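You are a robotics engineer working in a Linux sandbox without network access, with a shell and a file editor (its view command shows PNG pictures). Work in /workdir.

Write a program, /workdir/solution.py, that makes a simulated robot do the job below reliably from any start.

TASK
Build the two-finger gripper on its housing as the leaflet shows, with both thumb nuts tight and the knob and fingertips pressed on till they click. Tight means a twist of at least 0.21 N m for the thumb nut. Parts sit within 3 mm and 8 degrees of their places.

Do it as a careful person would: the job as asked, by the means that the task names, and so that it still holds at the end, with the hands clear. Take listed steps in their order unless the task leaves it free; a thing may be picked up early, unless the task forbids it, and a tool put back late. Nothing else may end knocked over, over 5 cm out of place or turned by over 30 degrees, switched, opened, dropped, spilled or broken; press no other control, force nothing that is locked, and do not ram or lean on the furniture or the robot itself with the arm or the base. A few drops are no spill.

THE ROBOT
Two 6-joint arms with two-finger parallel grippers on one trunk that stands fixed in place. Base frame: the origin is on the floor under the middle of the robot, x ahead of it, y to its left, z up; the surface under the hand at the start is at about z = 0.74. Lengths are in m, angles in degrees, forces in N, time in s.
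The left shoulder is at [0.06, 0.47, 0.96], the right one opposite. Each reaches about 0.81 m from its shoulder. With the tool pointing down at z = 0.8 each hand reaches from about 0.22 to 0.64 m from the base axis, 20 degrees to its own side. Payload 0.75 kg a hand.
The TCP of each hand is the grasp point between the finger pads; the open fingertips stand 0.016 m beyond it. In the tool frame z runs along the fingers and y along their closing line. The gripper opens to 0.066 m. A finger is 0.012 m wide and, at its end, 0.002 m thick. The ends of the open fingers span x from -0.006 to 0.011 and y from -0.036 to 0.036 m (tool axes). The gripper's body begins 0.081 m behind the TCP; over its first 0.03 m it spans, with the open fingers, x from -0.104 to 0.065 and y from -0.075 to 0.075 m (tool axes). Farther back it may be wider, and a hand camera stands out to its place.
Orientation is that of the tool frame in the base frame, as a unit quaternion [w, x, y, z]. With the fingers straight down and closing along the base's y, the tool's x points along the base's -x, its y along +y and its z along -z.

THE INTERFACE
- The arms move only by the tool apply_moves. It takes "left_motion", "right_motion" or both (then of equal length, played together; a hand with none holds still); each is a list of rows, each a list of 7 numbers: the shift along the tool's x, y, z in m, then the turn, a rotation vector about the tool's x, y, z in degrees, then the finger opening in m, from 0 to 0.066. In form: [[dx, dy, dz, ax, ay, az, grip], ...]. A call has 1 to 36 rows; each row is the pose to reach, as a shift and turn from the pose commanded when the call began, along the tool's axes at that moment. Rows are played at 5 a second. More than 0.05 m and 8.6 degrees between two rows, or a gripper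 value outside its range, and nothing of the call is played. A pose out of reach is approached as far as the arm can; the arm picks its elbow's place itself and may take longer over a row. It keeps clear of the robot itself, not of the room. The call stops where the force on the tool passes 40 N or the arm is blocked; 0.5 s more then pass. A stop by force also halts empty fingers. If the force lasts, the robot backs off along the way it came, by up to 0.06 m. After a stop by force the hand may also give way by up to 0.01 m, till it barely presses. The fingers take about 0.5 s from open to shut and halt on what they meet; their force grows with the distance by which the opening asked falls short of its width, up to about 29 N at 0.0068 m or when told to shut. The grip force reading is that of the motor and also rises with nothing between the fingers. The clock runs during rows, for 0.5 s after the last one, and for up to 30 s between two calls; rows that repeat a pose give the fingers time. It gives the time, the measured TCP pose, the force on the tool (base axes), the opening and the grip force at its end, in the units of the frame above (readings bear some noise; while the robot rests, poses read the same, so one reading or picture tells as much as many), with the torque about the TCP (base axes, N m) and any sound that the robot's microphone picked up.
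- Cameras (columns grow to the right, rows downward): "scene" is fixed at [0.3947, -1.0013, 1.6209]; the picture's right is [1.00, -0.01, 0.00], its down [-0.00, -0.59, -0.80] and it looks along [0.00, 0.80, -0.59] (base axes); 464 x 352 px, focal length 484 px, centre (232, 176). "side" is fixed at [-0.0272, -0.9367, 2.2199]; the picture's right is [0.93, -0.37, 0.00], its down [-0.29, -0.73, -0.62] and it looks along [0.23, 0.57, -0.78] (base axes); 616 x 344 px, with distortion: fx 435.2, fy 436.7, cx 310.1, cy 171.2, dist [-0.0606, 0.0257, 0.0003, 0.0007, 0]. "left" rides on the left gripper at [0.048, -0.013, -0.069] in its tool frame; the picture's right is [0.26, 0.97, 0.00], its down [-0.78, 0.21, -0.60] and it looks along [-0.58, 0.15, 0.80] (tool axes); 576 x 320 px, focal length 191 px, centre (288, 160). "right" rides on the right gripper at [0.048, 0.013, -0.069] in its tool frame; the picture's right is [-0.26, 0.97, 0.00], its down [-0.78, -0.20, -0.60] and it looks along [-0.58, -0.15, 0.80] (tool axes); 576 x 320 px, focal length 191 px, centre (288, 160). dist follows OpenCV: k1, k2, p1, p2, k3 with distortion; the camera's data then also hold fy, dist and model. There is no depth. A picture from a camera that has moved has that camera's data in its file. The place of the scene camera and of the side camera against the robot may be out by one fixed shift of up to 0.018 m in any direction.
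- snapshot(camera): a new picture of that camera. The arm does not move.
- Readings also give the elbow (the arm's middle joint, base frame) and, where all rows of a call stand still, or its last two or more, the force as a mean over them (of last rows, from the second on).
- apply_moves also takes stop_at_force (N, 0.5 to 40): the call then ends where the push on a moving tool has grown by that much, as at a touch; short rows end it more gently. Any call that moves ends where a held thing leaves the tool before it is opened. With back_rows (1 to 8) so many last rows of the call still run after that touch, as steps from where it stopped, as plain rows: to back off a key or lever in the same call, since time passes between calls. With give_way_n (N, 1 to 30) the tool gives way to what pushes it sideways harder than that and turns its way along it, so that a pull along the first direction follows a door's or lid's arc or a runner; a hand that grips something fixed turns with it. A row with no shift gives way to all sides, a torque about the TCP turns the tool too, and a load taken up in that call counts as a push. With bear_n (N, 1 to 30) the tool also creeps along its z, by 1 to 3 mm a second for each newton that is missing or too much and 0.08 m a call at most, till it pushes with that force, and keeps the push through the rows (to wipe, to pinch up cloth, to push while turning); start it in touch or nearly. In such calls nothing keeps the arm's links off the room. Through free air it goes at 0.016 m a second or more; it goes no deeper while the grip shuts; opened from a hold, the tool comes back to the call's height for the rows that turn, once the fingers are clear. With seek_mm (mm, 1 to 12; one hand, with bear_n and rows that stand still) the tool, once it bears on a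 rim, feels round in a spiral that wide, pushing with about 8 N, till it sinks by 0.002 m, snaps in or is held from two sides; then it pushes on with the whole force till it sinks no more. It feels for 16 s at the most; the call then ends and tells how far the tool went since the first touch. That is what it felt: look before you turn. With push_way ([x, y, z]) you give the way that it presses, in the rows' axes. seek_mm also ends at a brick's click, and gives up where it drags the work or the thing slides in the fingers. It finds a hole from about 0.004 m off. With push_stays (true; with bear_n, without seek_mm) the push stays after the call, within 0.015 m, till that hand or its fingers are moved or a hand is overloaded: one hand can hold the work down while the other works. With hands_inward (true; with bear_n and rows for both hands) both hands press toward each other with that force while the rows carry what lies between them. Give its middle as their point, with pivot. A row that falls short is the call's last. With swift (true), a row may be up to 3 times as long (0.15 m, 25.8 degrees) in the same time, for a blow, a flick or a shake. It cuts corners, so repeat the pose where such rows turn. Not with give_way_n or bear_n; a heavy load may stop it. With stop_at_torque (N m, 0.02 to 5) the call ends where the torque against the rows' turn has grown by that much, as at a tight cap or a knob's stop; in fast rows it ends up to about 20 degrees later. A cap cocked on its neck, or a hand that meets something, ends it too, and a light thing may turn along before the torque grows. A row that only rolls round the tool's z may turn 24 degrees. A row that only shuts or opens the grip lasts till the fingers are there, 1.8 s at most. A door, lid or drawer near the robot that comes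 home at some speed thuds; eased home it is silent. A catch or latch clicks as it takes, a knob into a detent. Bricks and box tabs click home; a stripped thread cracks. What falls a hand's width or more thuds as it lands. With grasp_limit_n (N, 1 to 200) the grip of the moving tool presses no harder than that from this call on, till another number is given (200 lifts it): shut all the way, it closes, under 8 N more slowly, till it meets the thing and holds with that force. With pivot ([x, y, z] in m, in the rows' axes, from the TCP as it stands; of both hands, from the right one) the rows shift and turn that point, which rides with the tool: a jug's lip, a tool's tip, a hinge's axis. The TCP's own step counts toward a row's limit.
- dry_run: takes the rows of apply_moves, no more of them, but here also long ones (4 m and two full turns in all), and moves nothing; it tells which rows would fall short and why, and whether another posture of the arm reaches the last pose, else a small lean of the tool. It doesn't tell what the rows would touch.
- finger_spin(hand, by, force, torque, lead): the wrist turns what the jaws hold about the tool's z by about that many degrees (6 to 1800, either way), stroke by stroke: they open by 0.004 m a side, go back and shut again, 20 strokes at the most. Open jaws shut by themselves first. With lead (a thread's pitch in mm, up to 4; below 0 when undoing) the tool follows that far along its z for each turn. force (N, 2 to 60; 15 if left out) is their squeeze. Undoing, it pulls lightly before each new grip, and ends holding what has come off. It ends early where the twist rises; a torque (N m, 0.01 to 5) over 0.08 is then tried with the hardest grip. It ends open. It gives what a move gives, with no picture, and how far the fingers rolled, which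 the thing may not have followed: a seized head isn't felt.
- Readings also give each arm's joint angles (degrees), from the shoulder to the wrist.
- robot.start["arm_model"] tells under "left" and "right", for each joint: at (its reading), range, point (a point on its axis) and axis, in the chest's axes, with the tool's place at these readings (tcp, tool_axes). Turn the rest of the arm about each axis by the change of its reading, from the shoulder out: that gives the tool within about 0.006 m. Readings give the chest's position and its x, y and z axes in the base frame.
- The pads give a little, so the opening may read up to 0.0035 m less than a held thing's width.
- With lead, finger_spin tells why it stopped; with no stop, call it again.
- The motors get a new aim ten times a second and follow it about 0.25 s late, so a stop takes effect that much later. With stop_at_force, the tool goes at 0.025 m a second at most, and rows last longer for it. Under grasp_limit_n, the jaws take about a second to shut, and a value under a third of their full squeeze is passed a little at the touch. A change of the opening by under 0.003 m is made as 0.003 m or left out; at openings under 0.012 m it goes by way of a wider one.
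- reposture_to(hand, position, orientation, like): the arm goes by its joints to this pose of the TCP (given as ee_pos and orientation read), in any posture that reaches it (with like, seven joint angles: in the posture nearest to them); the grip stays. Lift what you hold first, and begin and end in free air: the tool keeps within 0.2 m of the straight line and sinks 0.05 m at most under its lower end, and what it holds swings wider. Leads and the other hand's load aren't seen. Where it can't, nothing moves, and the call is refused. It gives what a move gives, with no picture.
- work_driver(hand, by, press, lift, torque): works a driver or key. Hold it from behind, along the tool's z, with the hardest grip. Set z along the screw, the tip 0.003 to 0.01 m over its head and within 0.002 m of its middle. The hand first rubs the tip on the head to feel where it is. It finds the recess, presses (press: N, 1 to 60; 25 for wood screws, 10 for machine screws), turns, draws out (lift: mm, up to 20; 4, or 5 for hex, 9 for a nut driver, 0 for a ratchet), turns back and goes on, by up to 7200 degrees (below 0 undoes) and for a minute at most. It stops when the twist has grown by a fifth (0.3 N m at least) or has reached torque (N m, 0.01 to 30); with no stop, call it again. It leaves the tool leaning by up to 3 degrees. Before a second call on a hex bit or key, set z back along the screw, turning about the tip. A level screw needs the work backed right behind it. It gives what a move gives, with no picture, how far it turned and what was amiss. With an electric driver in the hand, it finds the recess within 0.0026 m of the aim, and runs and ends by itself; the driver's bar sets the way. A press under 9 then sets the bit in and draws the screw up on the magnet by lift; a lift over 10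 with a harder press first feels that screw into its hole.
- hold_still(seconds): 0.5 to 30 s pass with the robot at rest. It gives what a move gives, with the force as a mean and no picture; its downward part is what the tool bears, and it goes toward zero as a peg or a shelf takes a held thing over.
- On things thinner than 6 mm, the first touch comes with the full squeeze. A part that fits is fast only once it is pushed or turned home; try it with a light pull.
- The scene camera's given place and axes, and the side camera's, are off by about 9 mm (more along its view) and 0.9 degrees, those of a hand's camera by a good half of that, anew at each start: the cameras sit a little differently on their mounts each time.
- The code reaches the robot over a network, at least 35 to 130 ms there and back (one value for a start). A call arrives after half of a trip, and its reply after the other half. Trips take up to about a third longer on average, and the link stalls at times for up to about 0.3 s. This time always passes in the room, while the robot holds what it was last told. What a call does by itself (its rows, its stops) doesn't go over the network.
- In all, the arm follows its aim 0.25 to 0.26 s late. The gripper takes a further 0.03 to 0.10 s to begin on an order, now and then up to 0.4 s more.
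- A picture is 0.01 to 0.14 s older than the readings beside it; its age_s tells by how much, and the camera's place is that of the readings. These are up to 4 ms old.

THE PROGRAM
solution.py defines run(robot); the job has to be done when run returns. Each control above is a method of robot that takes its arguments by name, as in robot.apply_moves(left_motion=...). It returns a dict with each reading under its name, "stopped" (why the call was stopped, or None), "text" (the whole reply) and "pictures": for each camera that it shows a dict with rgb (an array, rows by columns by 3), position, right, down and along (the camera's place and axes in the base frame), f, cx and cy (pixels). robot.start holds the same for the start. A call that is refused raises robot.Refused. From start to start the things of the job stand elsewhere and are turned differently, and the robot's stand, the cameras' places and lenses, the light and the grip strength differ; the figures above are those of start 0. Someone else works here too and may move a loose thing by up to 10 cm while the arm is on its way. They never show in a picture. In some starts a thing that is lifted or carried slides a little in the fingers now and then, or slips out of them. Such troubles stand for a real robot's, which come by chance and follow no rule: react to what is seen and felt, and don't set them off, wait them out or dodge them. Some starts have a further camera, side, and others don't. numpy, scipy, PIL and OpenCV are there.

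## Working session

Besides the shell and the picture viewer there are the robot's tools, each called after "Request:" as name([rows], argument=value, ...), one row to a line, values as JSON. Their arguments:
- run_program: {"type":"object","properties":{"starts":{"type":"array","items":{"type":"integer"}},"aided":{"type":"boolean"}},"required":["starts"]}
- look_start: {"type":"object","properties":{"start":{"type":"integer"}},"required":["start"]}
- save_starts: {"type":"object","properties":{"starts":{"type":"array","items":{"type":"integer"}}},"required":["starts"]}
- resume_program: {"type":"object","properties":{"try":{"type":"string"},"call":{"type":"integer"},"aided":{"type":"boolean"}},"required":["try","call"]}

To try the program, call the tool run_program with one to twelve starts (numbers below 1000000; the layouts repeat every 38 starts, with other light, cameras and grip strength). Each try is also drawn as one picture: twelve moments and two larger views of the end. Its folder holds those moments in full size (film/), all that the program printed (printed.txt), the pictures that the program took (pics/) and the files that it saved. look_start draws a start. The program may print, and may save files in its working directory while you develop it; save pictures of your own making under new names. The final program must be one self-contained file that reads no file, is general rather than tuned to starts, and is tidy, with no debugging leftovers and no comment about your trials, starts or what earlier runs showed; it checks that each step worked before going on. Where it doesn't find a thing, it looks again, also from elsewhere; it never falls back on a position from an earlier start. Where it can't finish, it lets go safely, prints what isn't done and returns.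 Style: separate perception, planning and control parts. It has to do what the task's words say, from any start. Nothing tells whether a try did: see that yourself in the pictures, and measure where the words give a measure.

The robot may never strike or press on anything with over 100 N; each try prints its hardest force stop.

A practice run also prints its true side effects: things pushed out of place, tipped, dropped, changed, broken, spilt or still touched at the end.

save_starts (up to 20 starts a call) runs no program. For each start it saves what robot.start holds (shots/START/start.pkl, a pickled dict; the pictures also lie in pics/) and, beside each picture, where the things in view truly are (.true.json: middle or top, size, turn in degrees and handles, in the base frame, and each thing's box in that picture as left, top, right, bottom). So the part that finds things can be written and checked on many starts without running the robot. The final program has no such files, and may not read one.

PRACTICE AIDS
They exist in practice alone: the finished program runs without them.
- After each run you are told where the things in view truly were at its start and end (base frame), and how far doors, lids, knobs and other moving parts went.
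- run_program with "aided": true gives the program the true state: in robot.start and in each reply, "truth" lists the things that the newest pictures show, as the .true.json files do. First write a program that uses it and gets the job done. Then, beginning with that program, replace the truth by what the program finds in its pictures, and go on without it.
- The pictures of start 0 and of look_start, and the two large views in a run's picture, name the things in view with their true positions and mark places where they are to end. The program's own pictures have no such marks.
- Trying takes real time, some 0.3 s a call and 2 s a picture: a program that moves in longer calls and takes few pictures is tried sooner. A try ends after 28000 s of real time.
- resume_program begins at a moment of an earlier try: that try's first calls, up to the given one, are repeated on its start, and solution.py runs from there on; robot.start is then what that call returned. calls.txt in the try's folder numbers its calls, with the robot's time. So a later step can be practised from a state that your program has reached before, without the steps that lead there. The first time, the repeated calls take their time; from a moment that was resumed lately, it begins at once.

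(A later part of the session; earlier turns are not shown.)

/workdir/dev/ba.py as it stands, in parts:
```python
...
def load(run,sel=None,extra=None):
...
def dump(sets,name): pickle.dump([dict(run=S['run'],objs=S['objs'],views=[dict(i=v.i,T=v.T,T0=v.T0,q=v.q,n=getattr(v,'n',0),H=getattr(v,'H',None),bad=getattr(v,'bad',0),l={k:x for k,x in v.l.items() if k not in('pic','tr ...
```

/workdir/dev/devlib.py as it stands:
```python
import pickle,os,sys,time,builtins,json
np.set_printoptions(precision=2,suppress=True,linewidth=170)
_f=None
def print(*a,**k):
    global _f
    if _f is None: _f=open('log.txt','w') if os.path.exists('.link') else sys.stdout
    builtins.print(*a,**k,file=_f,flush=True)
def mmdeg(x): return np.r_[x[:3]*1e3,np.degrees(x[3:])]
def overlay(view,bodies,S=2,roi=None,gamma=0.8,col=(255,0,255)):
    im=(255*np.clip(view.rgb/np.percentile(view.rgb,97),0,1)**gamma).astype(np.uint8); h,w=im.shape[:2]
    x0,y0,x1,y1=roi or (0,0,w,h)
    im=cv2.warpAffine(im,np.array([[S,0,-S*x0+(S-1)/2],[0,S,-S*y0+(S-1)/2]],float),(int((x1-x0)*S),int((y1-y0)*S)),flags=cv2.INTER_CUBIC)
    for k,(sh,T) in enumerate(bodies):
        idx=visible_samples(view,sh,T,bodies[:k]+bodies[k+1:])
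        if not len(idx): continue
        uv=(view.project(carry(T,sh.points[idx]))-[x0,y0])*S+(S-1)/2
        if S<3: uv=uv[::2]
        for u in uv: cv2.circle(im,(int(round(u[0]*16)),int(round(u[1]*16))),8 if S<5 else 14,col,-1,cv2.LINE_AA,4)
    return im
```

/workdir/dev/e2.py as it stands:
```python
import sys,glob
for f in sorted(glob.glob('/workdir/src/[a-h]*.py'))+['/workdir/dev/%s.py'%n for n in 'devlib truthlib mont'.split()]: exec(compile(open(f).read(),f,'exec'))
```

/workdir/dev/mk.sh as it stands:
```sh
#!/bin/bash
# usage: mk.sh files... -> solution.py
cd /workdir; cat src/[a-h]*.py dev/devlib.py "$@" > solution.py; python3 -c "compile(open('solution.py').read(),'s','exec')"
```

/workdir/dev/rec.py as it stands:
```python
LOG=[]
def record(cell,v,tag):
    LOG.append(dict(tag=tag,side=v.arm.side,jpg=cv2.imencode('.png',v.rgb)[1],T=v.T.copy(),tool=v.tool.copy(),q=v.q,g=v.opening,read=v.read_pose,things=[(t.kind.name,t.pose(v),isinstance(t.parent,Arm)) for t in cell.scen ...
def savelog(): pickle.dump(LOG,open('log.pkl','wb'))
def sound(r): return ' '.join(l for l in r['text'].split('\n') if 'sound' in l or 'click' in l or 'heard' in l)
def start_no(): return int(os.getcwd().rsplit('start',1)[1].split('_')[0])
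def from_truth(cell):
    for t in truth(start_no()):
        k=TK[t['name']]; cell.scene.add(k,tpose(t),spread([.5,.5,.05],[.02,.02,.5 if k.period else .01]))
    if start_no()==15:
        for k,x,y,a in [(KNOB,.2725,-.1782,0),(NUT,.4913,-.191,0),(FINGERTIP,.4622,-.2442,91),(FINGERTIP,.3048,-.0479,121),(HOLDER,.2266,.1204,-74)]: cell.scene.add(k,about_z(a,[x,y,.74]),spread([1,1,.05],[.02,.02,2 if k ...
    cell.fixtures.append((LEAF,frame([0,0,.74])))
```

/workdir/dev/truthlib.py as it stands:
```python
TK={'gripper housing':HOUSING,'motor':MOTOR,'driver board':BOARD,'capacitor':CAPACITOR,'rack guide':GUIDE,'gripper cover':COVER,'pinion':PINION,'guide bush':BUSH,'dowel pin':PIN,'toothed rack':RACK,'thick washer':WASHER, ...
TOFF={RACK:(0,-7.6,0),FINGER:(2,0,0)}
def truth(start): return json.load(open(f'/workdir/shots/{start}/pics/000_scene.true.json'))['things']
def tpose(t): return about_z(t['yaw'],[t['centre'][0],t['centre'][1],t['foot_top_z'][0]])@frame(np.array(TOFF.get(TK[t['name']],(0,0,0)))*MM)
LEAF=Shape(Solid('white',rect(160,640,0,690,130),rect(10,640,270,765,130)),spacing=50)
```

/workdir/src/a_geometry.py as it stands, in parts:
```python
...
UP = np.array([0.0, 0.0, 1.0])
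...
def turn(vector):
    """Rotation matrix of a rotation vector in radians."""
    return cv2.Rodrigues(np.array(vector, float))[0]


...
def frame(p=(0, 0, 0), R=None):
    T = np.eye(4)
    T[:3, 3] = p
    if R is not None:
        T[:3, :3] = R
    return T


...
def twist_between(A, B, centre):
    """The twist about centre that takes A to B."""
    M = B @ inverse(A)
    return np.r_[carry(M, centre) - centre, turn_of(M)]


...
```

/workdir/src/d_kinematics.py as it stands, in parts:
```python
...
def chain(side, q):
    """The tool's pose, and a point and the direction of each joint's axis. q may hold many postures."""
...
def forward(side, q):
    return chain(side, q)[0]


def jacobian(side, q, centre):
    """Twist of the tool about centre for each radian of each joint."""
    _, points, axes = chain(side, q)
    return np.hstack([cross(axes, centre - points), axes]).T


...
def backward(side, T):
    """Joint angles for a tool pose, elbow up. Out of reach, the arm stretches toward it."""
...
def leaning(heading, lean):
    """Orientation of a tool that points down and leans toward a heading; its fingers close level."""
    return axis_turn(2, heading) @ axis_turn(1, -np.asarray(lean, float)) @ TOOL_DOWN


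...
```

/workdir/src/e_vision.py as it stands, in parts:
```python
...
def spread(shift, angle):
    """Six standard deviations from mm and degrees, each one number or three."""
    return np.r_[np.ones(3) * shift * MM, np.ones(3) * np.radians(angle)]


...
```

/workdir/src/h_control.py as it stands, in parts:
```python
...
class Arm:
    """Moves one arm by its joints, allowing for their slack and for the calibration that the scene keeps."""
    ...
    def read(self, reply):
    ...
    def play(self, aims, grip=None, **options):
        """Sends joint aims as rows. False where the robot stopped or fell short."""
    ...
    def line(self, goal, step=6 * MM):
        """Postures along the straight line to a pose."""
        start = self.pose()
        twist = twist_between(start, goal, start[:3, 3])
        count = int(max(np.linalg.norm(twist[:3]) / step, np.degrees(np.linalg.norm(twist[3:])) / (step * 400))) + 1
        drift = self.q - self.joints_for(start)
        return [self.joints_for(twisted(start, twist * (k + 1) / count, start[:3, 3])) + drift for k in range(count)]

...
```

View /workdir/v/m.png

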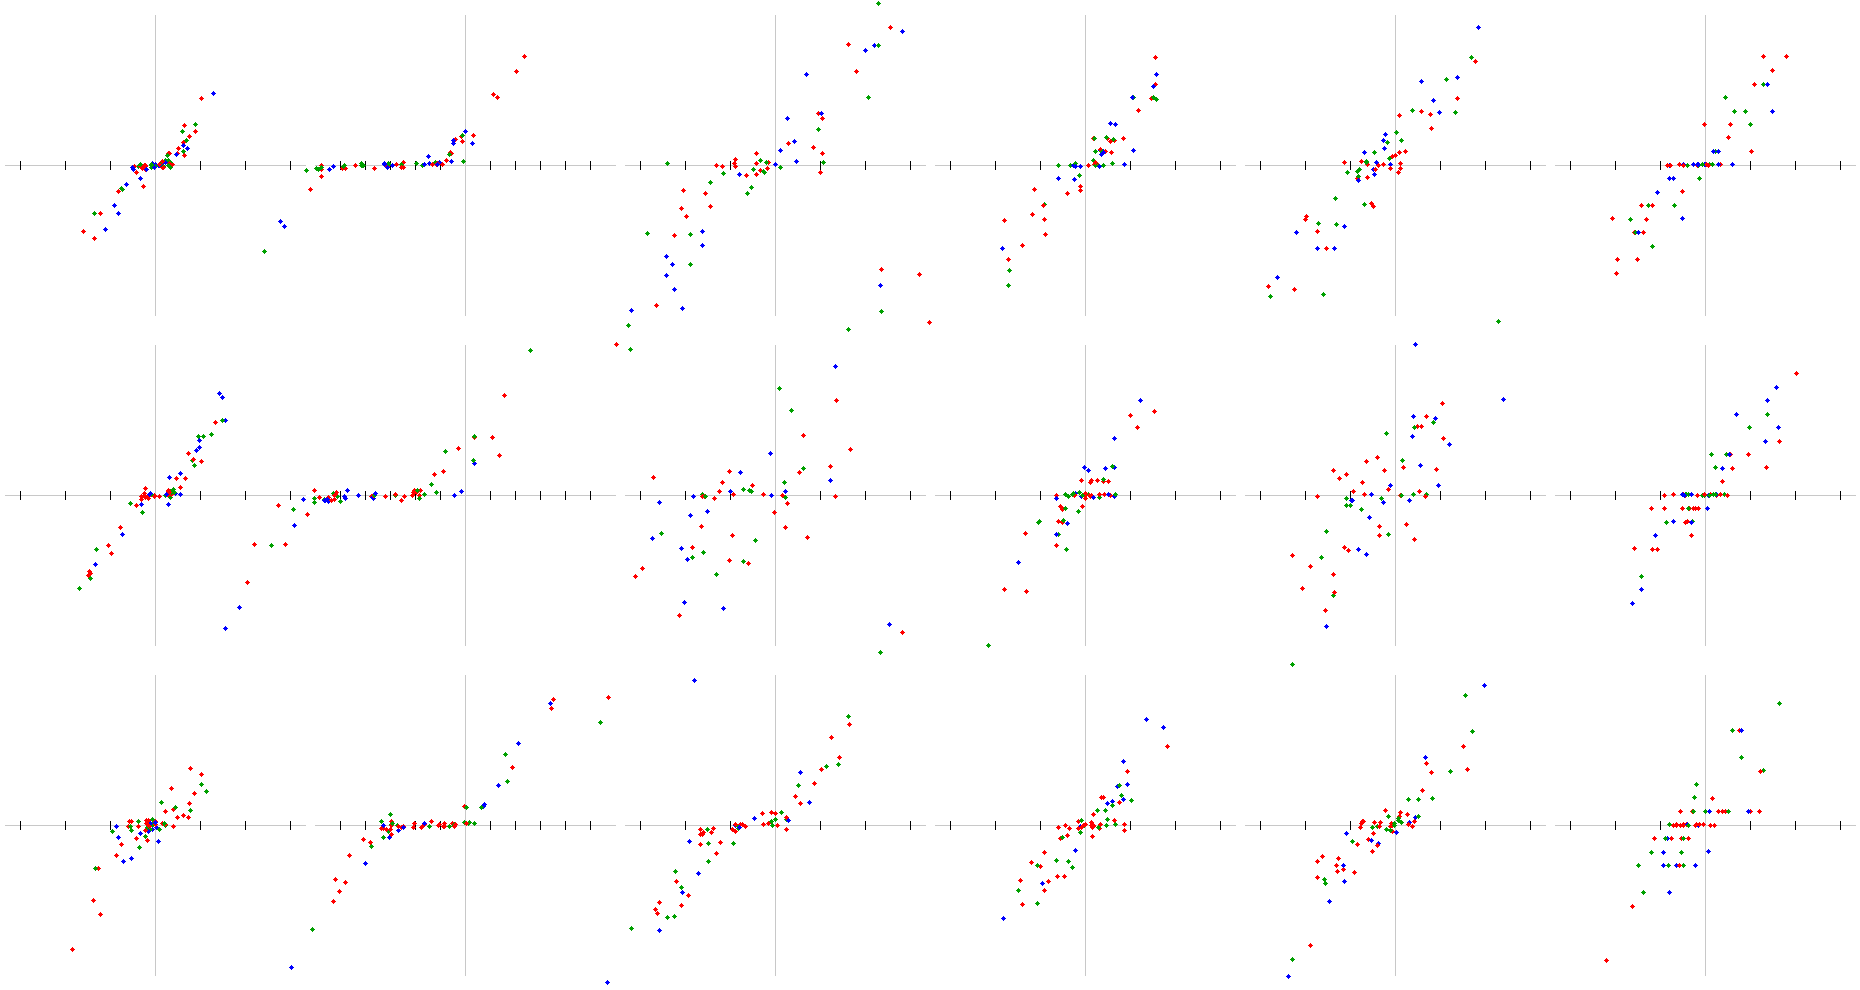

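```bash
cd /workdir; cat > dev/t15.py <<'EOF'
exec(open('/workdir/dev/e2.py').read())
D=pickle.load(open('runs/016_start15/sysid.pkl','rb'))
side,seq=D[1]
A=np.array([s['aims'][-1] for s in seq]); Q=np.array([s['q'] for s in seq]); n=np.array([len(s['aims']) for s in seq]); t=np.array([s['t'] for s in seq])
for k in range(1,48):
    a,b=forward(side,A[k-1]),forward(side,A[k]); d=mmdeg(twist_between(a,b,a[:3,3]))
    print('%d %.2f'%(n[k],t[k]-t[k-1]),'dA',A[k]-A[k-1],'dQ',Q[k]-Q[k-1],'lag',Q[k]-A[k],'%.1f %.2f'%(np.linalg.norm(d[:3]),np.linalg.norm(d[3:])))
EOF
python3 dev/t15.py
```

```text
1 0.80 dA [-0.6   0.    0.12  0.   -0.4   0.17] dQ [-0.37  0.32 -0.48  0.11 -0.45 -0.1 ] lag [0.15 0.76 0.02 0.04 0.69 0.03] 6.8 0.82
5 1.90 dA [ 0.   -1.6   1.2  -0.07  0.4   0.07] dQ [-0.07  0.05  1.55  0.01 -0.17 -0.  ] lag [ 0.08  2.41  0.38  0.12  0.12 -0.04] 10.4 0.07
2 1.10 dA [-0.06 -0.4   0.12 -0.07  0.2   0.18] dQ [-0.13 -0.06  0.03 -0.01  0.26  0.  ] lag [ 0.01  2.75  0.28  0.18  0.17 -0.21] 3.6 0.23
1 0.80 dA [ 0.   -0.4  -0.3  -0.07  0.    0.07] dQ [-0.01 -0.25  0.09 -0.2  -0.24  0.3 ] lag [-0.    2.9   0.67  0.05 -0.06  0.02] 6.5 0.70
1 0.90 dA [-0.15  0.    0.   -0.07  0.4   0.7 ] dQ [-0.01 -0.03 -0.03 -0.    0.19  0.2 ] lag [ 0.14  2.87  0.65  0.11 -0.27 -0.48] 2.4 0.91
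1 0.80 dA [-0.6   1.6  -1.2   0.7   0.08 -0.18] dQ [-0.6  -0.07 -1.5   0.5   0.59  0.2 ] lag [ 0.14  1.2   0.35 -0.08  0.23 -0.11] 11.4 0.90
1 0.90 dA [-0.06  0.   -1.2  -0.35 -0.8  -0.7 ] dQ [-0.08 -0.02 -0.6  -0.09 -0.69 -0.1 ] lag [0.12 1.18 0.95 0.17 0.34 0.49] 11.1 2.18
2 1.00 dA [-0.6   0.8   0.6  -0.35 -0.2   0.35] dQ [-0.62  0.59 -0.49 -0.21 -0.08 -0.2 ] lag [ 0.1   0.97 -0.14  0.32  0.46 -0.06] 15.1 1.54
1 0.90 dA [0. 0. 0. 0. 0. 0.] dQ [-0.02  0.03 -0.06 -0.    0.02  0.  ] lag [ 0.09  1.   -0.21  0.31  0.48 -0.06] 0.0 0.00
1 0.80 dA [ 0.6   0.   -0.12 -0.35 -0.2   0.07] dQ [ 0.25  0.06 -0.   -0.29 -0.59 -0.  ] lag [-0.26  1.06 -0.09  0.38  0.09 -0.13] 5.8 0.70
2 1.00 dA [ 0.15  0.4  -0.3  -0.7   0.   -0.35] dQ [ 0.25  0.14 -0.33 -1.11  0.45  0.  ] lag [-0.16  0.8  -0.12 -0.04  0.54  0.22] 2.7 0.96
2 1.10 dA [0. 0. 0. 0. 0. 0.] dQ [ 0.01  0.01 -0.02  0.   -0.02 -0.  ] lag [-0.15  0.81 -0.14 -0.03  0.52  0.22] 0.0 0.00
1 0.80 dA [-0.15  1.6  -0.6   0.17  0.    0.  ] dQ [-0.    1.32  0.    0.1  -0.41 -0.  ] lag [-0.    0.53  0.46 -0.11  0.11  0.22] 14.2 1.03
1 0.90 dA [-0.06  0.4  -0.6   0.17  0.2   0.7 ] dQ [-0.    0.61 -0.89 -0.    0.2   0.3 ] lag [ 0.06  0.75  0.17 -0.29  0.11 -0.18] 1.3 0.83
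1 0.80 dA [-0.06 -0.16 -0.3  -0.07  0.4   0.07] dQ [ 0.01 -0.01 -0.3   0.    0.51 -0.  ] lag [ 0.13  0.9   0.17 -0.21  0.22 -0.25] 3.4 0.15
1 0.80 dA [-0.6   0.   -0.12 -0.07 -0.4  -0.35] dQ [-0.57  0.06 -0.5   0.11  0.12 -0.1 ] lag [ 0.16  0.95 -0.21 -0.03  0.74  0.  ] 7.4 0.62
2 1.10 dA [ 0.6   0.    0.6  -0.17 -0.4   0.  ] dQ [ 0.22  0.07  1.22  0.   -1.26 -0.  ] lag [-0.22  1.02  0.41  0.15 -0.12  0.  ] 7.2 0.66
5 1.60 dA [ 0.06 -0.8  -0.6  -0.17  0.08 -0.7 ] dQ [ 0.   -0.04 -0.79 -0.03  0.58 -0.7 ] lag [-0.28  1.78  0.22  0.29  0.38  0.  ] 13.2 1.56
1 0.90 dA [ 0.06 -0.8  -0.6   0.   -0.4  -0.17] dQ [ 0.12  0.03 -0.24 -0.19 -0.86 -0.1 ] lag [-0.22  2.61  0.58  0.1  -0.08  0.08] 14.2 1.81
1 0.80 dA [ 0.06 -1.6   1.2  -0.18 -0.4  -0.17] dQ [ 0.06 -0.67  0.21 -0.08  0.25 -0.1 ] lag [-0.23  3.54 -0.41  0.19  0.56  0.15] 11.0 0.86
1 0.90 dA [ 0.   -0.8   1.2  -0.7   0.   -0.07] dQ [ 0.01 -1.16  1.63 -0.7  -0.39 -0.2 ] lag [-0.22  3.18  0.02  0.19  0.18  0.02] 4.1 0.83
1 0.80 dA [-0.6  -0.4   1.2   0.7   0.   -0.17] dQ [-0.24 -0.66  1.67  0.59 -0.3  -0.2 ] lag [ 0.14  2.92  0.5   0.08 -0.12 -0.  ] 6.8 1.10
5 1.60 dA [ 0.3  -1.6   0.    0.7   0.08 -0.35] dQ [-0.01 -1.51  0.03  0.7   0.43 -0.2 ] lag [-0.16  3.01  0.52  0.08  0.23  0.15] 18.8 1.74
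5 1.70 dA [ 0.06 -0.4   1.2   0.07  0.4   0.  ] dQ [ 0.01 -0.41  0.95  0.2  -0.04 -0.2 ] lag [-0.21  3.    0.28  0.21 -0.21 -0.05] 6.4 1.20
2 1.00 dA [0. 0. 0. 0. 0. 0.] dQ [ 0.02 -0.05  0.03  0.    0.01 -0.  ] lag [-0.2   2.95  0.31  0.22 -0.2  -0.05] 0.0 0.00
5 1.70 dA [ 0.3   0.16 -0.6   0.17  0.4   0.07] dQ [ 0.35 -0.07 -0.01 -0.01  0.38  0.  ] lag [-0.15  2.72  0.9   0.03 -0.23 -0.12] 4.3 0.32
5 1.60 dA [0.6  0.   0.   0.35 0.   0.07] dQ [ 0.72 -0.08 -1.38  0.21  1.12  0.2 ] lag [-0.02  2.64 -0.48 -0.12  0.89  0.01] 7.9 0.67
2 1.10 dA [-0.3   0.   -0.3  -0.35  0.2  -0.7 ] dQ [-0.06  0.02  0.62 -0.19 -0.74 -0.6 ] lag [ 0.21  2.65  0.44  0.04 -0.05  0.11] 4.8 0.73
5 1.60 dA [-0.15 -0.16 -0.3  -0.7   0.4  -0.7 ] dQ [-0.29 -0.07 -0.13 -0.5   0.57 -0.8 ] lag [0.07 2.74 0.62 0.25 0.12 0.01] 5.1 1.10
1 0.90 dA [ 0.    0.   -0.3   0.    0.    0.17] dQ [-0.02 -0.04 -0.39 -0.11  0.18  0.  ] lag [ 0.05  2.7   0.53  0.14  0.3  -0.17] 2.2 0.35
2 1.00 dA [-0.6   0.16 -0.12 -0.07 -0.2   0.07] dQ [-0.4  -0.03 -0.59 -0.4  -0.08  0.3 ] lag [ 0.24  2.52  0.06 -0.19  0.42  0.06] 7.1 0.69
2 1.10 dA [-0.6   1.6  -1.2  -0.7  -0.4   0.17] dQ [-0.69 -0.05 -0.28 -0.2  -0.46  0.  ] lag [ 0.15  0.87  0.98  0.31  0.36 -0.11] 13.8 1.01
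5 1.60 dA [ 0.3   0.8  -0.3   0.35 -0.4   0.7 ] dQ [-0.07  0.04 -0.06  0.18 -0.97  0.5 ] lag [-0.22  0.11  1.22  0.14 -0.21 -0.31] 8.2 0.73
1 1.10 dA [ 0.15  0.8  -0.12 -0.17  0.    0.7 ] dQ [ 0.3   0.53  0.13 -0.37 -0.33  0.9 ] lag [-0.07 -0.16  1.48 -0.06 -0.54 -0.11] 8.4 0.84
1 0.80 dA [ 0.6   0.4   0.   -0.7   0.   -0.35] dQ [ 0.54  0.77 -0.55 -0.72  0.42  0.  ] lag [-0.13  0.21  0.93 -0.07 -0.13  0.24] 6.4 1.30
1 0.90 dA [ 0.3   0.4   1.2   0.7   0.4  -0.35] dQ [ 0.26  0.77  0.16  0.62  0.68 -0.4 ] lag [-0.17  0.58 -0.1  -0.16  0.15  0.19] 15.2 2.18
2 1.00 dA [0. 0. 0. 0. 0. 0.] dQ [ 0.03  0.03  0.09 -0.02 -0.02  0.  ] lag [-0.15  0.61 -0.01 -0.18  0.12  0.19] 0.0 0.00
1 0.80 dA [ 0.   -0.4   0.3  -0.18  0.4   0.  ] dQ [-0.01  0.03  0.44 -0.    0.02 -0.1 ] lag [-0.15  1.04  0.13 -0.   -0.25  0.09] 2.9 0.35
1 0.90 dA [0. 0. 0. 0. 0. 0.] dQ [ 0.03 -0.01  0.    0.01  0.51 -0.  ] lag [-0.12  1.03  0.13  0.01  0.26  0.09] 0.0 0.00
1 0.90 dA [-0.6   0.    0.12  0.07 -0.08 -0.7 ] dQ [-0.43  0.04 -0.13  0.09  0.   -0.4 ] lag [ 0.05  1.07 -0.12  0.03  0.34  0.39] 6.6 0.21
1 0.90 dA [-0.06 -1.6   0.    0.   -0.2  -0.07] dQ [ 0.05 -0.08 -0.24 -0.09  0.15 -0.  ] lag [ 0.15  2.59 -0.36 -0.06  0.69  0.46] 18.4 1.80
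1 0.80 dA [0. 0. 0. 0. 0. 0.] dQ [-0.03  0.01 -0.31 -0.01  0.18 -0.1 ] lag [ 0.12  2.6  -0.68 -0.07  0.87  0.36] 0.0 0.00
1 0.80 dA [0. 0. 0. 0. 0. 0.] dQ [-0.01 -0.   -0.01 -0.   -0.01  0.  ] lag [ 0.12  2.6  -0.69 -0.07  0.86  0.36] 0.0 0.00
1 0.90 dA [-0.6  -0.4   0.    0.   -0.08 -0.17] dQ [-0.58  0.06  0.7   0.1  -0.53 -0.4 ] lag [0.13 3.06 0.01 0.03 0.4  0.13] 8.2 0.65
2 1.00 dA [ 0.3  -0.8   1.2   0.    0.   -0.07] dQ [-0.02 -0.68  1.36 -0.01 -0.4   0.  ] lag [-0.19  3.18  0.17  0.03  0.    0.2 ] 4.9 0.54
5 1.70 dA [ 0.6  -1.6   0.12  0.35 -0.4  -0.35] dQ [ 0.55 -1.78  0.3   0.42 -0.4  -0.3 ] lag [-0.23  3.    0.36  0.09 -0.    0.25] 19.5 2.11
1 0.80 dA [-0.3   0.4   1.2   0.35 -0.2   0.17] dQ [-0.   -0.06  0.34  0.1   0.28 -0.1 ] lag [ 0.07  2.54 -0.5  -0.16  0.47 -0.02] 12.8 1.53
```

```bash
cd /workdir; cat > dev/r2.py <<'EOF'
def run(robot):
    rng=np.random.default_rng(start_no()); D=[]
    side='left'; arm=Arm(robot,side)
    def go(p,h,l):
        T=frame(p,leaning(h,l)); qx=Rotation.from_matrix(T[:3,:3]).as_quat()
        r=robot.reposture_to(hand=side,position=list(p),orientation=[float(qx[3]),*map(float,qx[:3])]); arm.read(r); arm.aim=backward(side,T)
    def series(name,steps,rows=1,**o):
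        seq=[]
        for st in steps:
            a=arm.aim.copy(); ok=arm.play([a+st*(k+1)/rows for k in range(rows)],**o)
            if not ok: print('stop',arm.reply['text'][-300:])
            seq.append(dict(t=arm.reply['time'],aim=arm.aim.copy(),q=arm.q.copy(),pose=arm.read_pose.copy()))
        D.append((name,seq))
    P=((.50,.05,.96),-45,18); d=np.array([-1,1,1,1,-1,1.])
    for s,n in((0,10),(1e-4,14),(.01,14),(.03,14),(.08,20),(.2,14),(.5,10)):
        go(*P); series('pre',[d*1.0,d*.5]); series('s%g'%s,[d*s]*n)
    go(*P); series('pre',[d*1.0,d*.5]); series('rows4',[d*.2]*14,4)
    go(*P); series('pre',[d*1.0,d*.5]); series('force',[d*.2]*14,1,stop_at_force=30)
    go(*P); series('pre',[d*1.0,d*.5]); series('alt',[d*.3,-d*.3]*7)
    go(*P); series('pre',[d*1.0,d*.5]); series('hold',[d*.3,d*0,d*0]*7)
    pickle.dump(D,open('sysid.pkl','wb'))
EOF
dev/mk.sh dev/truthlib.py dev/rec.py dev/r2.py
```

```text
(no output)
```

Request:
run_program(starts=[15])

```text
start 15: the program ran to its end; ended at 175 s after 192 calls; force stops 0; side effects: none; picture: runs/017_start15/film.png
truly, at the start (base frame, m): gripper housing middle [0.396, 0.038, 0.792], turned -90.0 degrees; motor middle [0.288, 0.251, 0.772], turned -118.0 degrees; driver board middle [0.36, 0.454, 0.756], turned -9.0 degrees; capacitor middle [0.199, 0.27, 0.756], turned -19.0 degrees; rack guide middle [0.333, 0.349, 0.755], turned -9.0 degrees; gripper cover middle [0.479, 0.238, 0.744], turned -98.0 degrees; pinion middle [0.395, 0.205, 0.76], turned 32.0 degrees; guide bush middle [0.494, 0.038, 0.748], turned 177.0 degrees; dowel pin middle [0.28, -0.113, 0.753], turned -48.0 degrees; toothed rack middle [0.251, -0.041, 0.76], turned 89.0 degrees; thick washer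 middle [0.233, 0.099, 0.766], turned -74.0 degrees; gripper finger middle [0.196, -0.106, 0.772], turned -82.0 degrees; dowel pin middle [0.315, 0.057, 0.753], turned 16.0 degrees; toothed rack middle [0.412, -0.12, 0.76], turned -154.0 degrees; thick washer middle [0.246, 0.055, 0.766], turned -74.0 degrees; gripper finger middle [0.561, -0.343, 0.772], turned 4.0 degrees
truly, at the end (base frame, m): gripper housing middle [0.396, 0.038, 0.792], turned -90.0 degrees; motor middle [0.288, 0.251, 0.772], turned -118.0 degrees; driver board middle [0.36, 0.454, 0.756], turned -9.0 degrees; capacitor middle [0.199, 0.27, 0.756], turned -19.0 degrees; rack guide middle [0.333, 0.349, 0.755], turned -9.0 degrees; gripper cover middle [0.479, 0.238, 0.744], turned -98.0 degrees; pinion middle [0.395, 0.205, 0.76], turned 32.0 degrees; guide bush middle [0.494, 0.038, 0.748], turned 177.0 degrees; dowel pin middle [0.28, -0.113, 0.753], turned -48.0 degrees; toothed rack middle [0.251, -0.041, 0.76], turned 89.0 degrees; thick washer middle [0.233, 0.099, 0.766], turned -74.0 degrees; gripper finger middle [0.196, -0.106, 0.772], turned -82.0 degrees; dowel pin middle [0.315, 0.057, 0.753], turned 16.0 degrees; toothed rack middle [0.412, -0.12, 0.76], turned -154.0 degrees; thick washer middle [0.246, 0.055, 0.766], turned -74.0 degrees; gripper finger middle [0.561, -0.343, 0.772], turned 4.0 degrees
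```

```bash
cd /workdir; cat > dev/t16.py <<'EOF'
exec(open('/workdir/dev/e2.py').read())
D=pickle.load(open('runs/017_start15/sysid.pkl','rb'))
for name,seq in D:
    if name=='pre': continue
    L=np.array([s['q']-s['aim'] for s in seq]); print(name)
    for j in (0,1,2,4,5): print('  ',j,' '.join('%5.2f'%x for x in L[:,j]))
EOF
python3 dev/t16.py; cat runs/017_start15/log.txt
```

```text
s0
   0  0.20  0.19  0.20  0.19  0.15  0.14  0.13  0.13  0.13  0.12
   1  0.75  0.79  0.80  0.81  0.83  0.83  0.86  0.89  0.89  0.92
   2 -0.51 -0.53 -0.49 -0.48 -0.48 -0.47 -0.49 -0.52 -0.51 -0.51
   4  0.71  0.72  0.66  0.66  0.65  0.66  0.62  0.63  0.64  0.63
   5 -0.24 -0.24 -0.24 -0.24 -0.24 -0.24 -0.24 -0.24 -0.24 -0.24
s0.0001
   0  0.10  0.10  0.09  0.09  0.07  0.06  0.06  0.06  0.02  0.02  0.02  0.02  0.02  0.01
   1  0.92  0.92  0.90  0.91  0.91  0.94  0.95  0.96  0.98  0.98  0.98  1.00  1.00  1.00
   2  0.17  0.17  0.16  0.16  0.17  0.11  0.11  0.10  0.09  0.09  0.10  0.11  0.11  0.11
   4  0.21  0.20  0.20  0.20  0.21  0.24  0.23  0.26  0.25  0.25  0.26  0.25  0.25  0.25
   5 -0.34 -0.34 -0.34 -0.34 -0.34 -0.34 -0.34 -0.34 -0.34 -0.34 -0.34 -0.35 -0.35 -0.35
s0.01
   0  0.11  0.11  0.11  0.10  0.09  0.10  0.10  0.11  0.11  0.10  0.11  0.11  0.11  0.12
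   1  1.00  1.00  0.98  0.98  0.98  0.99  0.97  0.96  0.97  0.97  0.99  1.00  1.00  1.02
   2 -0.04 -0.03  0.02  0.05  0.05  0.04  0.09  0.09  0.02 -0.10 -0.47 -0.54 -0.56 -0.63
   4  0.32  0.34  0.31  0.27  0.28  0.28  0.25  0.27  0.31  0.46  0.60  0.63  0.63  0.67
   5 -0.25 -0.26 -0.27 -0.28 -0.29 -0.30 -0.31 -0.32 -0.33 -0.14 -0.15 -0.16 -0.17 -0.18
s0.03
   0  0.23  0.25  0.23  0.25  0.28  0.27  0.20  0.21  0.23  0.25  0.27  0.22  0.25  0.27
   1  1.13  1.10  1.07  1.04  1.03  1.03  0.98  0.96  0.94  0.90  0.91  0.91  0.89  0.87
   2  0.04  0.05 -0.02 -0.05 -0.12 -0.20  0.06  0.03 -0.01 -0.04 -0.13 -0.19 -0.21 -0.20
   4  0.11  0.28  0.37  0.40  0.44  0.50  0.13  0.25  0.27  0.30  0.36  0.34  0.38  0.39
   5 -0.17  0.10  0.07  0.04  0.01 -0.02  0.05  0.12  0.09  0.06  0.03 -0.00  0.07  0.04
s0.08
   0  0.24  0.17  0.17  0.22  0.22  0.18  0.13  0.21  0.13  0.17  0.26  0.26  0.18  0.24  0.22  0.21  0.19  0.15  0.16  0.14
   1  1.16  1.09  0.98  0.90  0.89  0.82  0.75  0.69  0.66  0.82  0.79  0.72  0.65  0.59  0.52  0.43  0.38  0.51  0.47  0.44
   2  0.03  0.00 -0.03 -0.10 -0.22 -0.19 -0.28 -0.37 -0.06 -0.25  0.51  0.44  0.64  0.54  0.77  0.71  0.62  0.42  0.43  0.66
   4  0.32  0.24  0.28  0.37  0.43  0.41  0.48  0.54  0.34  0.48 -0.22 -0.09 -0.13  0.02 -0.20 -0.19 -0.24  0.12 -0.18 -0.32
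   5 -0.12 -0.20 -0.18 -0.16 -0.24 -0.22 -0.30 -0.38  0.04 -0.04 -0.02 -0.10 -0.08 -0.16 -0.24 -0.22 -0.30 -0.08 -0.16 -0.24
s0.2
   0  0.14  0.18  0.25  0.02  0.22  0.11  0.18  0.15  0.24  0.24  0.30  0.22  0.13  0.13
   1  1.28  1.08  0.88  0.70  0.50  0.36  0.53  0.37  0.22  0.24  0.35  0.32  0.51  0.39
   2 -0.13 -0.31  0.19  0.10 -0.04  0.57  0.45  0.35  0.31  0.18  0.26  0.42  0.18  0.28
   4  0.32  0.54  0.25  0.25  0.41 -0.21  0.07  0.11  0.14  0.30  0.28  0.05  0.41  0.02
   5 -0.24 -0.04 -0.14 -0.34 -0.34 -0.34  0.06 -0.14 -0.14 -0.24 -0.04 -0.24 -0.04 -0.24
s0.5
   0  0.23  0.14  0.19  0.25  0.12  0.15  0.32  0.20  0.20  0.14
   1  1.19  0.74  0.28  0.33  0.11  0.42  0.38  0.76  0.85  0.51
   2  0.10  0.51  0.45  0.10  0.30  0.10  0.02 -0.20 -0.35 -0.15
   4  0.35 -0.07  0.06  0.43  0.14  0.23  0.27  0.32  0.67  0.28
   5 -0.14 -0.04 -0.24 -0.04 -0.14 -0.34  0.16 -0.14 -0.04 -0.04
rows4
   0  0.22  0.12  0.16  0.16  0.09  0.13  0.12  0.13  0.13  0.09  0.19  0.04  0.22  0.20
   1  1.39  1.22  1.01  0.83  0.63  0.59  0.42  0.65  0.52  0.41  0.59  0.61  0.56  0.40
   2 -0.05  0.04  0.08  0.08 -0.13 -0.10  0.36  0.20  0.29  0.16  0.37  0.09  0.00  0.15
   4  0.40  0.37  0.12  0.11  0.50  0.45 -0.01  0.31  0.02  0.20  0.02  0.23  0.11  0.09
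   5 -0.24 -0.44 -0.24 -0.34 -0.44 -0.04 -0.24 -0.14 -0.24 -0.24 -0.24 -0.34 -0.14 -0.24
force
   0  0.18  0.12  0.24  0.23  0.34  0.27  0.23  0.23  0.21  0.15  0.18  0.20  0.19  0.21
   1  1.52  1.33  1.13  0.96  0.77  0.63  0.43  0.64  0.53  0.37  0.36  0.44  0.38  0.44
   2 -0.44 -0.22  0.05  0.39  0.25  0.05 -0.11 -0.13 -0.03  0.18  0.10 -0.08  0.14 -0.02
   4  0.59  0.41  0.28 -0.20  0.05  0.28  0.42  0.49  0.30  0.09  0.26  0.44 -0.00  0.20
   5 -0.24 -0.04 -0.14 -0.04 -0.14 -0.04 -0.24  0.16 -0.04 -0.24  0.06 -0.14 -0.04 -0.24
alt
   0  0.18 -0.18  0.12 -0.14  0.16 -0.14  0.08 -0.18  0.10 -0.19  0.10 -0.14  0.17 -0.12
   1  1.27  1.59  1.29  1.56  1.27  1.52  1.27  1.56  1.27  1.58  1.29  1.58  1.26  1.54
   2  0.10  0.56  0.65  0.95  0.50 -0.42  0.02  0.39  0.20  0.49  0.35  0.99  0.70  0.89
   4  0.26 -0.19 -0.20 -0.29  0.20  0.81  0.33  0.00  0.21 -0.10  0.00 -0.50 -0.19 -0.09
   5 -0.14  0.06 -0.04  0.26 -0.14 -0.04 -0.34  0.06 -0.14  0.06 -0.14  0.26 -0.04  0.06
hold
   0  0.15  0.14  0.14  0.21  0.20  0.20  0.20  0.20  0.20  0.05  0.04  0.03  0.16  0.15  0.13  0.11  0.03  0.03  0.27  0.27  0.26
   1  1.18  1.19  1.19  0.90  0.87  0.88  0.61  0.62  0.65  0.53  0.55  0.56  0.54  0.57  0.59  0.51  0.56  0.58  0.64  0.69  0.72
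   2  0.61  0.67  0.68  0.49  0.59  0.60  0.28  0.27  0.21 -0.12 -0.09 -0.08 -0.35 -0.23 -0.20  0.01  0.18  0.17 -0.02 -0.10 -0.14
   4 -0.14 -0.18 -0.17 -0.06 -0.15 -0.14  0.22  0.20  0.23  0.40  0.33  0.34  0.57  0.47  0.45  0.34  0.19  0.22  0.40  0.44  0.49
   5 -0.34 -0.14 -0.14 -0.04 -0.04 -0.04 -0.04 -0.04 -0.04 -0.14 -0.14 -0.14 -0.04  0.06  0.06 -0.24 -0.24 -0.24  0.06  0.06  0.06cat: runs/017_start15/log.txt: No such file or directory
```

```bash
cd /workdir; cat > dev/t17.py <<'EOF'
exec(open('/workdir/dev/e2.py').read())
im=np.full((3*250,6*310,3),255,np.uint8)
for st in (15,4):
  D=pickle.load(open('runs/016_start%d/sysid.pkl'%st,'rb'))
  for r,(side,seq) in enumerate(D):
    A=np.array([s['aims'][-1] for s in seq]); Q=np.array([s['q'] for s in seq])
    tau=np.array([-jacobian(side,s['q'],s['pose'][:3,3]).T@np.r_[s['F'],s['M']] for s in seq]); e=A-Q; dq=np.diff(Q,axis=0); out=[]
    for j in range(6):
        k,b=np.polyfit(e[:,j],tau[:,j],1); th=[.08,.1,.2,.15,.2,.15][j]
        up=tau[1:,j][dq[:,j]>th]; dn=tau[1:,j][dq[:,j]<-th]
        out.append('k%.2f r%.2f [%.2f %.2f]s%.2f'%(k,np.std(tau[:,j]-k*e[:,j]),dn.mean(),up.mean(),np.sqrt((up.var()+dn.var())/2)))
        if st==15 and r<3:
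            o=np.array([j*310+155,r*250+125]); sx=50 if j==1 else 90; sy=100/np.abs(tau[:,j]).max()
            cv2.line(im,(o[0]-150,o[1]),(o[0]+150,o[1]),(200,200,200)); cv2.line(im,(o[0],o[1]-120),(o[0],o[1]+120),(200,200,200))
            for a,t,d in zip(e[1:,j],tau[1:,j],dq[:,j]): cv2.circle(im,(int(o[0]+a*sx),int(o[1]-t*sy)),2,(255,0,0) if d>th else (0,0,255) if d<-th else (0,160,0),-1)
    print(st,side[0],' | '.join(out))
cv2.imwrite('v/m.png',im[...,::-1])
EOF
python3 dev/t17.py
```

```text
15 l k0.44 r0.28 [-0.09 0.11]s0.31 | k0.45 r0.76 [-0.64 0.07]s0.82 | k2.65 r1.01 [-1.35 1.22]s0.99 | k0.24 r0.11 [-0.02 0.03]s0.10 | k0.43 r1.01 [-0.23 0.06]s0.97 | k0.05 r0.02 [-0.02 0.01]s0.02
15 l k1.01 r0.33 [-0.05 0.16]s0.37 | k-0.02 r1.07 [0.11 -0.14]s1.04 | k0.23 r1.86 [-1.09 1.98]s1.43 | k0.02 r0.12 [-0.01 0.11]s0.10 | k1.35 r1.57 [0.49 -0.50]s1.60 | k0.04 r0.02 [-0.00 0.01]s0.02
15 l k0.37 r0.18 [-0.12 0.13]s0.17 | k0.38 r0.45 [-0.47 0.06]s0.40 | k3.30 r0.65 [-1.09 1.28]s0.50 | k0.20 r0.11 [-0.04 -0.01]s0.12 | k0.67 r0.64 [-0.22 0.18]s0.65 | k0.04 r0.03 [-0.00 0.01]s0.03
15 r k0.91 r0.27 [-0.10 0.21]s0.28 | k0.18 r0.98 [-0.19 -0.49]s1.00 | k3.40 r1.34 [-2.03 2.05]s0.79 | k0.12 r0.12 [-0.01 -0.00]s0.13 | k3.17 r1.09 [0.10 0.37]s1.10 | k0.06 r0.03 [-0.02 0.01]s0.03
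15 r k0.96 r0.32 [0.00 -0.03]s0.28 | k0.31 r1.41 [-0.54 0.15]s1.48 | k0.70 r2.06 [-1.92 1.57]s1.50 | k0.12 r0.11 [-0.08 0.03]s0.10 | k0.67 r1.65 [1.37 -0.98]s1.45 | k0.02 r0.02 [-0.01 0.01]s0.02
15 r k0.53 r0.16 [-0.11 0.15]s0.15 | k0.06 r0.50 [-0.29 0.01]s0.52 | k3.25 r0.65 [-1.99 1.61]s0.51 | k0.12 r0.13 [0.00 0.03]s0.14 | k-0.35 r0.73 [0.14 -0.03]s0.61 | k0.01 r0.03 [-0.01 0.02]s0.02
4 l k0.60 r0.29 [-0.06 0.08]s0.29 | k0.15 r0.87 [-0.58 0.13]s0.85 | k3.30 r1.17 [-1.19 2.09]s0.91 | k0.12 r0.12 [-0.02 0.04]s0.13 | k0.38 r1.21 [-0.02 0.28]s1.17 | k0.02 r0.02 [-0.00 0.01]s0.02
4 l k0.57 r0.34 [-0.16 0.24]s0.28 | k0.17 r1.35 [-0.03 -0.17]s1.27 | k2.57 r1.55 [-1.55 1.41]s1.65 | k0.16 r0.11 [-0.04 0.05]s0.10 | k-1.21 r1.61 [0.09 -0.20]s1.54 | k0.03 r0.03 [0.00 0.01]s0.03
4 l k0.62 r0.16 [-0.08 0.17]s0.14 | k0.68 r0.46 [-0.66 0.11]s0.48 | k2.85 r0.60 [-1.47 1.08]s0.52 | k0.25 r0.12 [-0.04 0.02]s0.10 | k0.38 r0.55 [-0.08 0.13]s0.53 | k0.02 r0.03 [-0.00 0.01]s0.03
4 r k0.61 r0.26 [-0.00 0.15]s0.23 | k0.26 r0.91 [-0.73 -0.20]s0.88 | k2.81 r1.50 [-1.63 2.09]s0.92 | k0.27 r0.11 [-0.06 0.07]s0.11 | k0.20 r1.31 [0.52 -0.18]s1.26 | k0.02 r0.02 [-0.01 0.01]s0.02
4 r k0.83 r0.32 [-0.11 -0.12]s0.26 | k0.46 r1.29 [-0.55 0.44]s1.35 | k-0.45 r2.01 [-1.77 1.85]s1.31 | k0.12 r0.10 [-0.03 0.01]s0.09 | k2.12 r1.44 [0.53 0.01]s1.63 | k0.04 r0.02 [-0.01 0.01]s0.02
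4 r k0.05 r0.15 [-0.09 0.07]s0.13 | k0.20 r0.44 [-0.39 -0.09]s0.51 | k3.35 r0.55 [-1.77 1.51]s0.54 | k0.26 r0.09 [-0.03 0.02]s0.09 | k1.40 r0.71 [-0.33 0.44]s0.76 | k0.03 r0.03 [-0.00 0.01]s0.03
```

```bash
cd /workdir; cat > dev/t18.py <<'EOF'
exec(open('/workdir/dev/e2.py').read())
for st in (15,):
  D=pickle.load(open('runs/016_start%d/sysid.pkl'%st,'rb'))
  for r,(side,seq) in enumerate(D[:3]):
    A=np.array([s['aims'][-1] for s in seq]); Q=np.array([s['q'] for s in seq]); e=A-Q
    q=Q.mean(0); T=forward(side,q); a=np.radians(q[0]); Rz=turn(-UP*a)
    W=np.array([np.r_[Rz@s['F'],Rz@s['M']] for s in seq]); X=np.c_[e,np.ones(len(e))]
    B=np.linalg.lstsq(X,W,rcond=None)[0]; print('q',q); print(B.T, '\nres',(W-X@B).std(0),'std',W.std(0))
    J=jacobian(side,q,T[:3,3]); J=np.vstack([Rz@J[:3],Rz@J[3:]]); print('Jinv^T\n',np.linalg.inv(J).T)
    if r==0: print(W[:12])
EOF
python3 dev/t18.py
```

```text
q [-50.38  37.55  64.1    0.14  82.52   0.37]
[[-7.96 -2.82  6.58  2.46  3.29 -0.26 -2.83]
 [-0.84  0.09 -0.19 -0.04 -0.1   0.7   0.16]
 [-1.99  1.44  1.89  1.13 -0.31 -0.37  1.78]
 [-0.05 -0.   -0.01 -0.17 -0.01 -0.01 -0.01]
 [-0.25  0.03 -0.18  0.08 -0.36 -0.04 -0.05]
 [-0.04  0.01  0.01  0.02  0.02  0.05  0.01]] 
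res [2.69 0.53 0.86 0.04 0.1  0.02] std [5.05 0.57 1.7  0.05 0.13 0.03]
Jinv^T
 [[ 0.    4.02 -7.17 -0.    3.15  0.01]
 [ 1.91 -0.    0.    0.14 -0.    1.88]
 [-0.   -0.83 -1.92 -0.    2.75  0.01]
 [-0.38  0.    0.    0.98  0.   -0.58]
 [-0.    0.81 -1.4  -0.    1.59  0.  ]
 [ 0.03  0.   -0.   -0.07  0.   -0.96]]
[[-8.27 -0.42 -0.6  -0.01  0.19  0.  ]
 [ 1.77  0.1   1.9   0.06  0.01  0.03]
 [ 6.44  0.25 -0.1   0.05 -0.17  0.01]
 [ 5.58  0.31 -0.2   0.08 -0.14 -0.02]
 [10.01  0.02  0.2   0.03  0.    0.04]
 [10.65  0.01 -0.2   0.05 -0.16  0.01]
 [10.47  1.2  -1.2   0.    0.04 -0.02]
 [ 3.28 -0.12 -2.3  -0.07 -0.16  0.01]
 [10.   -1.4  -1.2  -0.06 -0.17  0.  ]
 [-1.06 -0.03 -3.9  -0.01 -0.12 -0.01]
 [-1.98 -0.04 -0.8  -0.06  0.16  0.  ]
 [-2.07  0.16 -0.7  -0.05  0.11  0.02]]
q [-48.29  50.13  40.49  -0.41  67.86  -2.86]
[[ 2.35 -6.6   5.02 -2.18 16.25 -7.35 -7.02]
 [-2.06  0.05  0.21 -0.37  0.31 -0.34  0.06]
 [ 1.27  0.49  1.88  0.04  3.28 -1.44  1.51]
 [ 0.04  0.   -0.02 -0.06 -0.02 -0.05 -0.  ]
 [ 0.08  0.01 -0.07 -0.03 -0.04 -0.15 -0.01]
 [ 0.01  0.   -0.01  0.04 -0.01  0.03 -0.  ]] 
res [4.26 0.5  1.16 0.04 0.13 0.02] std [8.79 0.57 1.49 0.04 0.13 0.02]
Jinv^T
 [[  0.     6.7  -12.71   0.02   6.    -0.05]
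 [  1.76  -0.     0.    -0.7    0.01   1.9 ]
 [  0.    -0.07  -3.2    0.01   3.27  -0.03]
 [ -0.33  -0.    -0.     1.13   0.    -0.36]
 [  0.     1.24  -2.59   0.01   2.35  -0.02]
 [ -0.13  -0.01   0.02   0.45  -0.02  -1.22]]
q [-27.68  -5.   132.05  -1.33  55.71 -45.53]
[[-1.83 -3.02  5.92  1.14  2.52 -0.16 -0.05]
 [-1.39  0.1   0.1  -0.68 -0.81  0.38  0.1 ]
 [-0.15  2.44  3.03  0.39 -1.01  0.08  1.84]
 [-0.04 -0.    0.02 -0.12 -0.   -0.07  0.  ]
 [-0.1  -0.02 -0.04  0.02 -0.46 -0.02 -0.07]
 [-0.04 -0.   -0.02  0.08  0.02  0.06 -0.  ]] 
res [1.26 0.62 0.71 0.03 0.1  0.03] std [3.27 0.69 1.94 0.04 0.14 0.03]
Jinv^T
 [[ 0.    3.04 -3.46  0.01  0.43 -0.01]
 [ 3.66  0.   -0.    0.21  0.07  3.54]
 [ 0.   -2.29 -1.56  0.06  3.85 -0.11]
 [-0.73 -0.01 -0.01  1.17 -0.01 -1.43]
 [ 0.    0.63 -0.68  0.02  1.05 -0.03]
 [ 0.04 -0.01  0.01 -0.06 -0.02 -0.93]]
```

```bash
cd /workdir; cat > dev/t19.py <<'EOF'
exec(open('/workdir/dev/e2.py').read())
for st in (15,4):
  D=pickle.load(open('runs/016_start%d/sysid.pkl'%st,'rb'))
  for r,(side,seq) in enumerate(D):
    A=np.array([s['aims'][-1] for s in seq]); Q=np.array([s['q'] for s in seq]); L=(Q-A)[1:]; dq=np.diff(Q,axis=0); out=[]
    for j in range(6):
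        th=[.08,.15,.2,.15,.2,.15][j]; up=L[dq[:,j]>th,j]; dn=L[dq[:,j]<-th,j]
        out.append('c%5.2f h%.2f s%.2f'%((up.mean()+dn.mean())/2,(dn.mean()-up.mean())/2,np.sqrt((up.var()+dn.var())/2)))
    q=Q.mean(0); T,P,_=chain(side,q); J=np.linalg.inv(jacobian(side,q,T[:3,3])); n=np.degrees(np.sqrt(((J*spread(.6,.15))**2).sum(1)))
    rr=lambda p:np.hypot(*(p-P[0])[:2])*np.sign((p-P[0])[0])
    print(st,side[0],' | '.join(out),'n',n,'r %.2f %.2f %.2f'%(rr(P[2]),rr(P[4]),rr(T[:3,3])))
EOF
python3 dev/t19.py
```

```text
15 l c 0.01 h0.15 s0.08 | c 1.59 h1.22 s0.11 | c 0.13 h0.27 s0.21 | c 0.00 h0.11 s0.15 | c 0.16 h0.11 s0.21 | c 0.11 h0.12 s0.17 n [0.09 0.19 0.33 0.15 0.28 0.18] r 0.23 0.52 0.51
15 l c-0.00 h0.13 s0.07 | c 1.82 h1.29 s0.26 | c 0.20 h0.05 s0.42 | c 0.04 h0.04 s0.14 | c 0.12 h-0.08 s0.29 | c 0.01 h0.08 s0.17 n [0.08 0.3  0.6  0.18 0.42 0.2 ] r 0.27 0.57 0.64
15 l c-0.01 h0.11 s0.14 | c 0.79 h0.84 s0.15 | c 0.27 h0.31 s0.13 | c-0.03 h0.10 s0.14 | c 0.11 h0.17 s0.17 | c 0.12 h-0.03 s0.20 n [0.17 0.16 0.17 0.18 0.21 0.28] r 0.03 0.27 0.26
15 r c 0.02 h0.13 s0.08 | c 1.55 h1.06 s0.12 | c 0.20 h0.32 s0.19 | c-0.07 h0.07 s0.11 | c 0.23 h-0.02 s0.17 | c-0.03 h0.09 s0.13 n [0.09 0.19 0.33 0.15 0.28 0.18] r 0.21 0.51 0.51
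15 r c-0.02 h0.12 s0.07 | c 1.78 h1.20 s0.29 | c 0.06 h0.10 s0.54 | c 0.06 h0.03 s0.12 | c 0.29 h0.01 s0.36 | c-0.08 h0.13 s0.17 n [0.08 0.3  0.6  0.18 0.43 0.2 ] r 0.28 0.58 0.64
15 r c-0.05 h0.13 s0.14 | c 0.81 h0.70 s0.13 | c 0.22 h0.48 s0.15 | c-0.01 h0.02 s0.14 | c 0.18 h0.25 s0.17 | c-0.14 h0.04 s0.25 n [0.17 0.16 0.16 0.18 0.21 0.29] r 0.02 0.26 0.26
4 l c 0.01 h0.15 s0.06 | c 1.49 h1.20 s0.16 | c 0.30 h0.33 s0.28 | c-0.00 h0.14 s0.13 | c 0.12 h0.05 s0.21 | c 0.03 h0.15 s0.13 n [0.09 0.19 0.34 0.15 0.28 0.18] r 0.22 0.52 0.52
4 l c 0.03 h0.12 s0.06 | c 1.79 h1.36 s0.18 | c 0.15 h0.22 s0.54 | c-0.05 h0.12 s0.16 | c 0.28 h-0.08 s0.31 | c 0.09 h0.09 s0.16 n [0.08 0.29 0.58 0.18 0.42 0.2 ] r 0.27 0.57 0.64
4 l c 0.02 h0.10 s0.12 | c 0.75 h0.71 s0.10 | c 0.31 h0.39 s0.12 | c-0.08 h0.03 s0.11 | c 0.11 h0.15 s0.15 | c 0.06 h0.00 s0.18 n [0.17 0.16 0.16 0.18 0.21 0.29] r 0.01 0.26 0.26
4 r c-0.02 h0.08 s0.09 | c 1.67 h1.15 s0.37 | c 0.12 h0.31 s0.26 | c 0.02 h0.15 s0.12 | c 0.22 h0.04 s0.21 | c 0.00 h0.17 s0.20 n [0.09 0.19 0.34 0.15 0.28 0.18] r 0.23 0.52 0.52
4 r c-0.01 h0.09 s0.07 | c 1.86 h1.40 s0.24 | c 0.22 h-0.15 s0.40 | c 0.04 h0.08 s0.14 | c 0.26 h-0.09 s0.37 | c-0.07 h0.12 s0.17 n [0.08 0.28 0.57 0.18 0.41 0.2 ] r 0.28 0.57 0.63
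4 r c-0.05 h0.07 s0.14 | c 0.83 h0.94 s0.15 | c 0.25 h0.44 s0.12 | c 0.01 h0.08 s0.12 | c 0.15 h0.20 s0.14 | c-0.20 h0.06 s0.18 n [0.17 0.16 0.16 0.17 0.2  0.28] r 0.03 0.27 0.26
```

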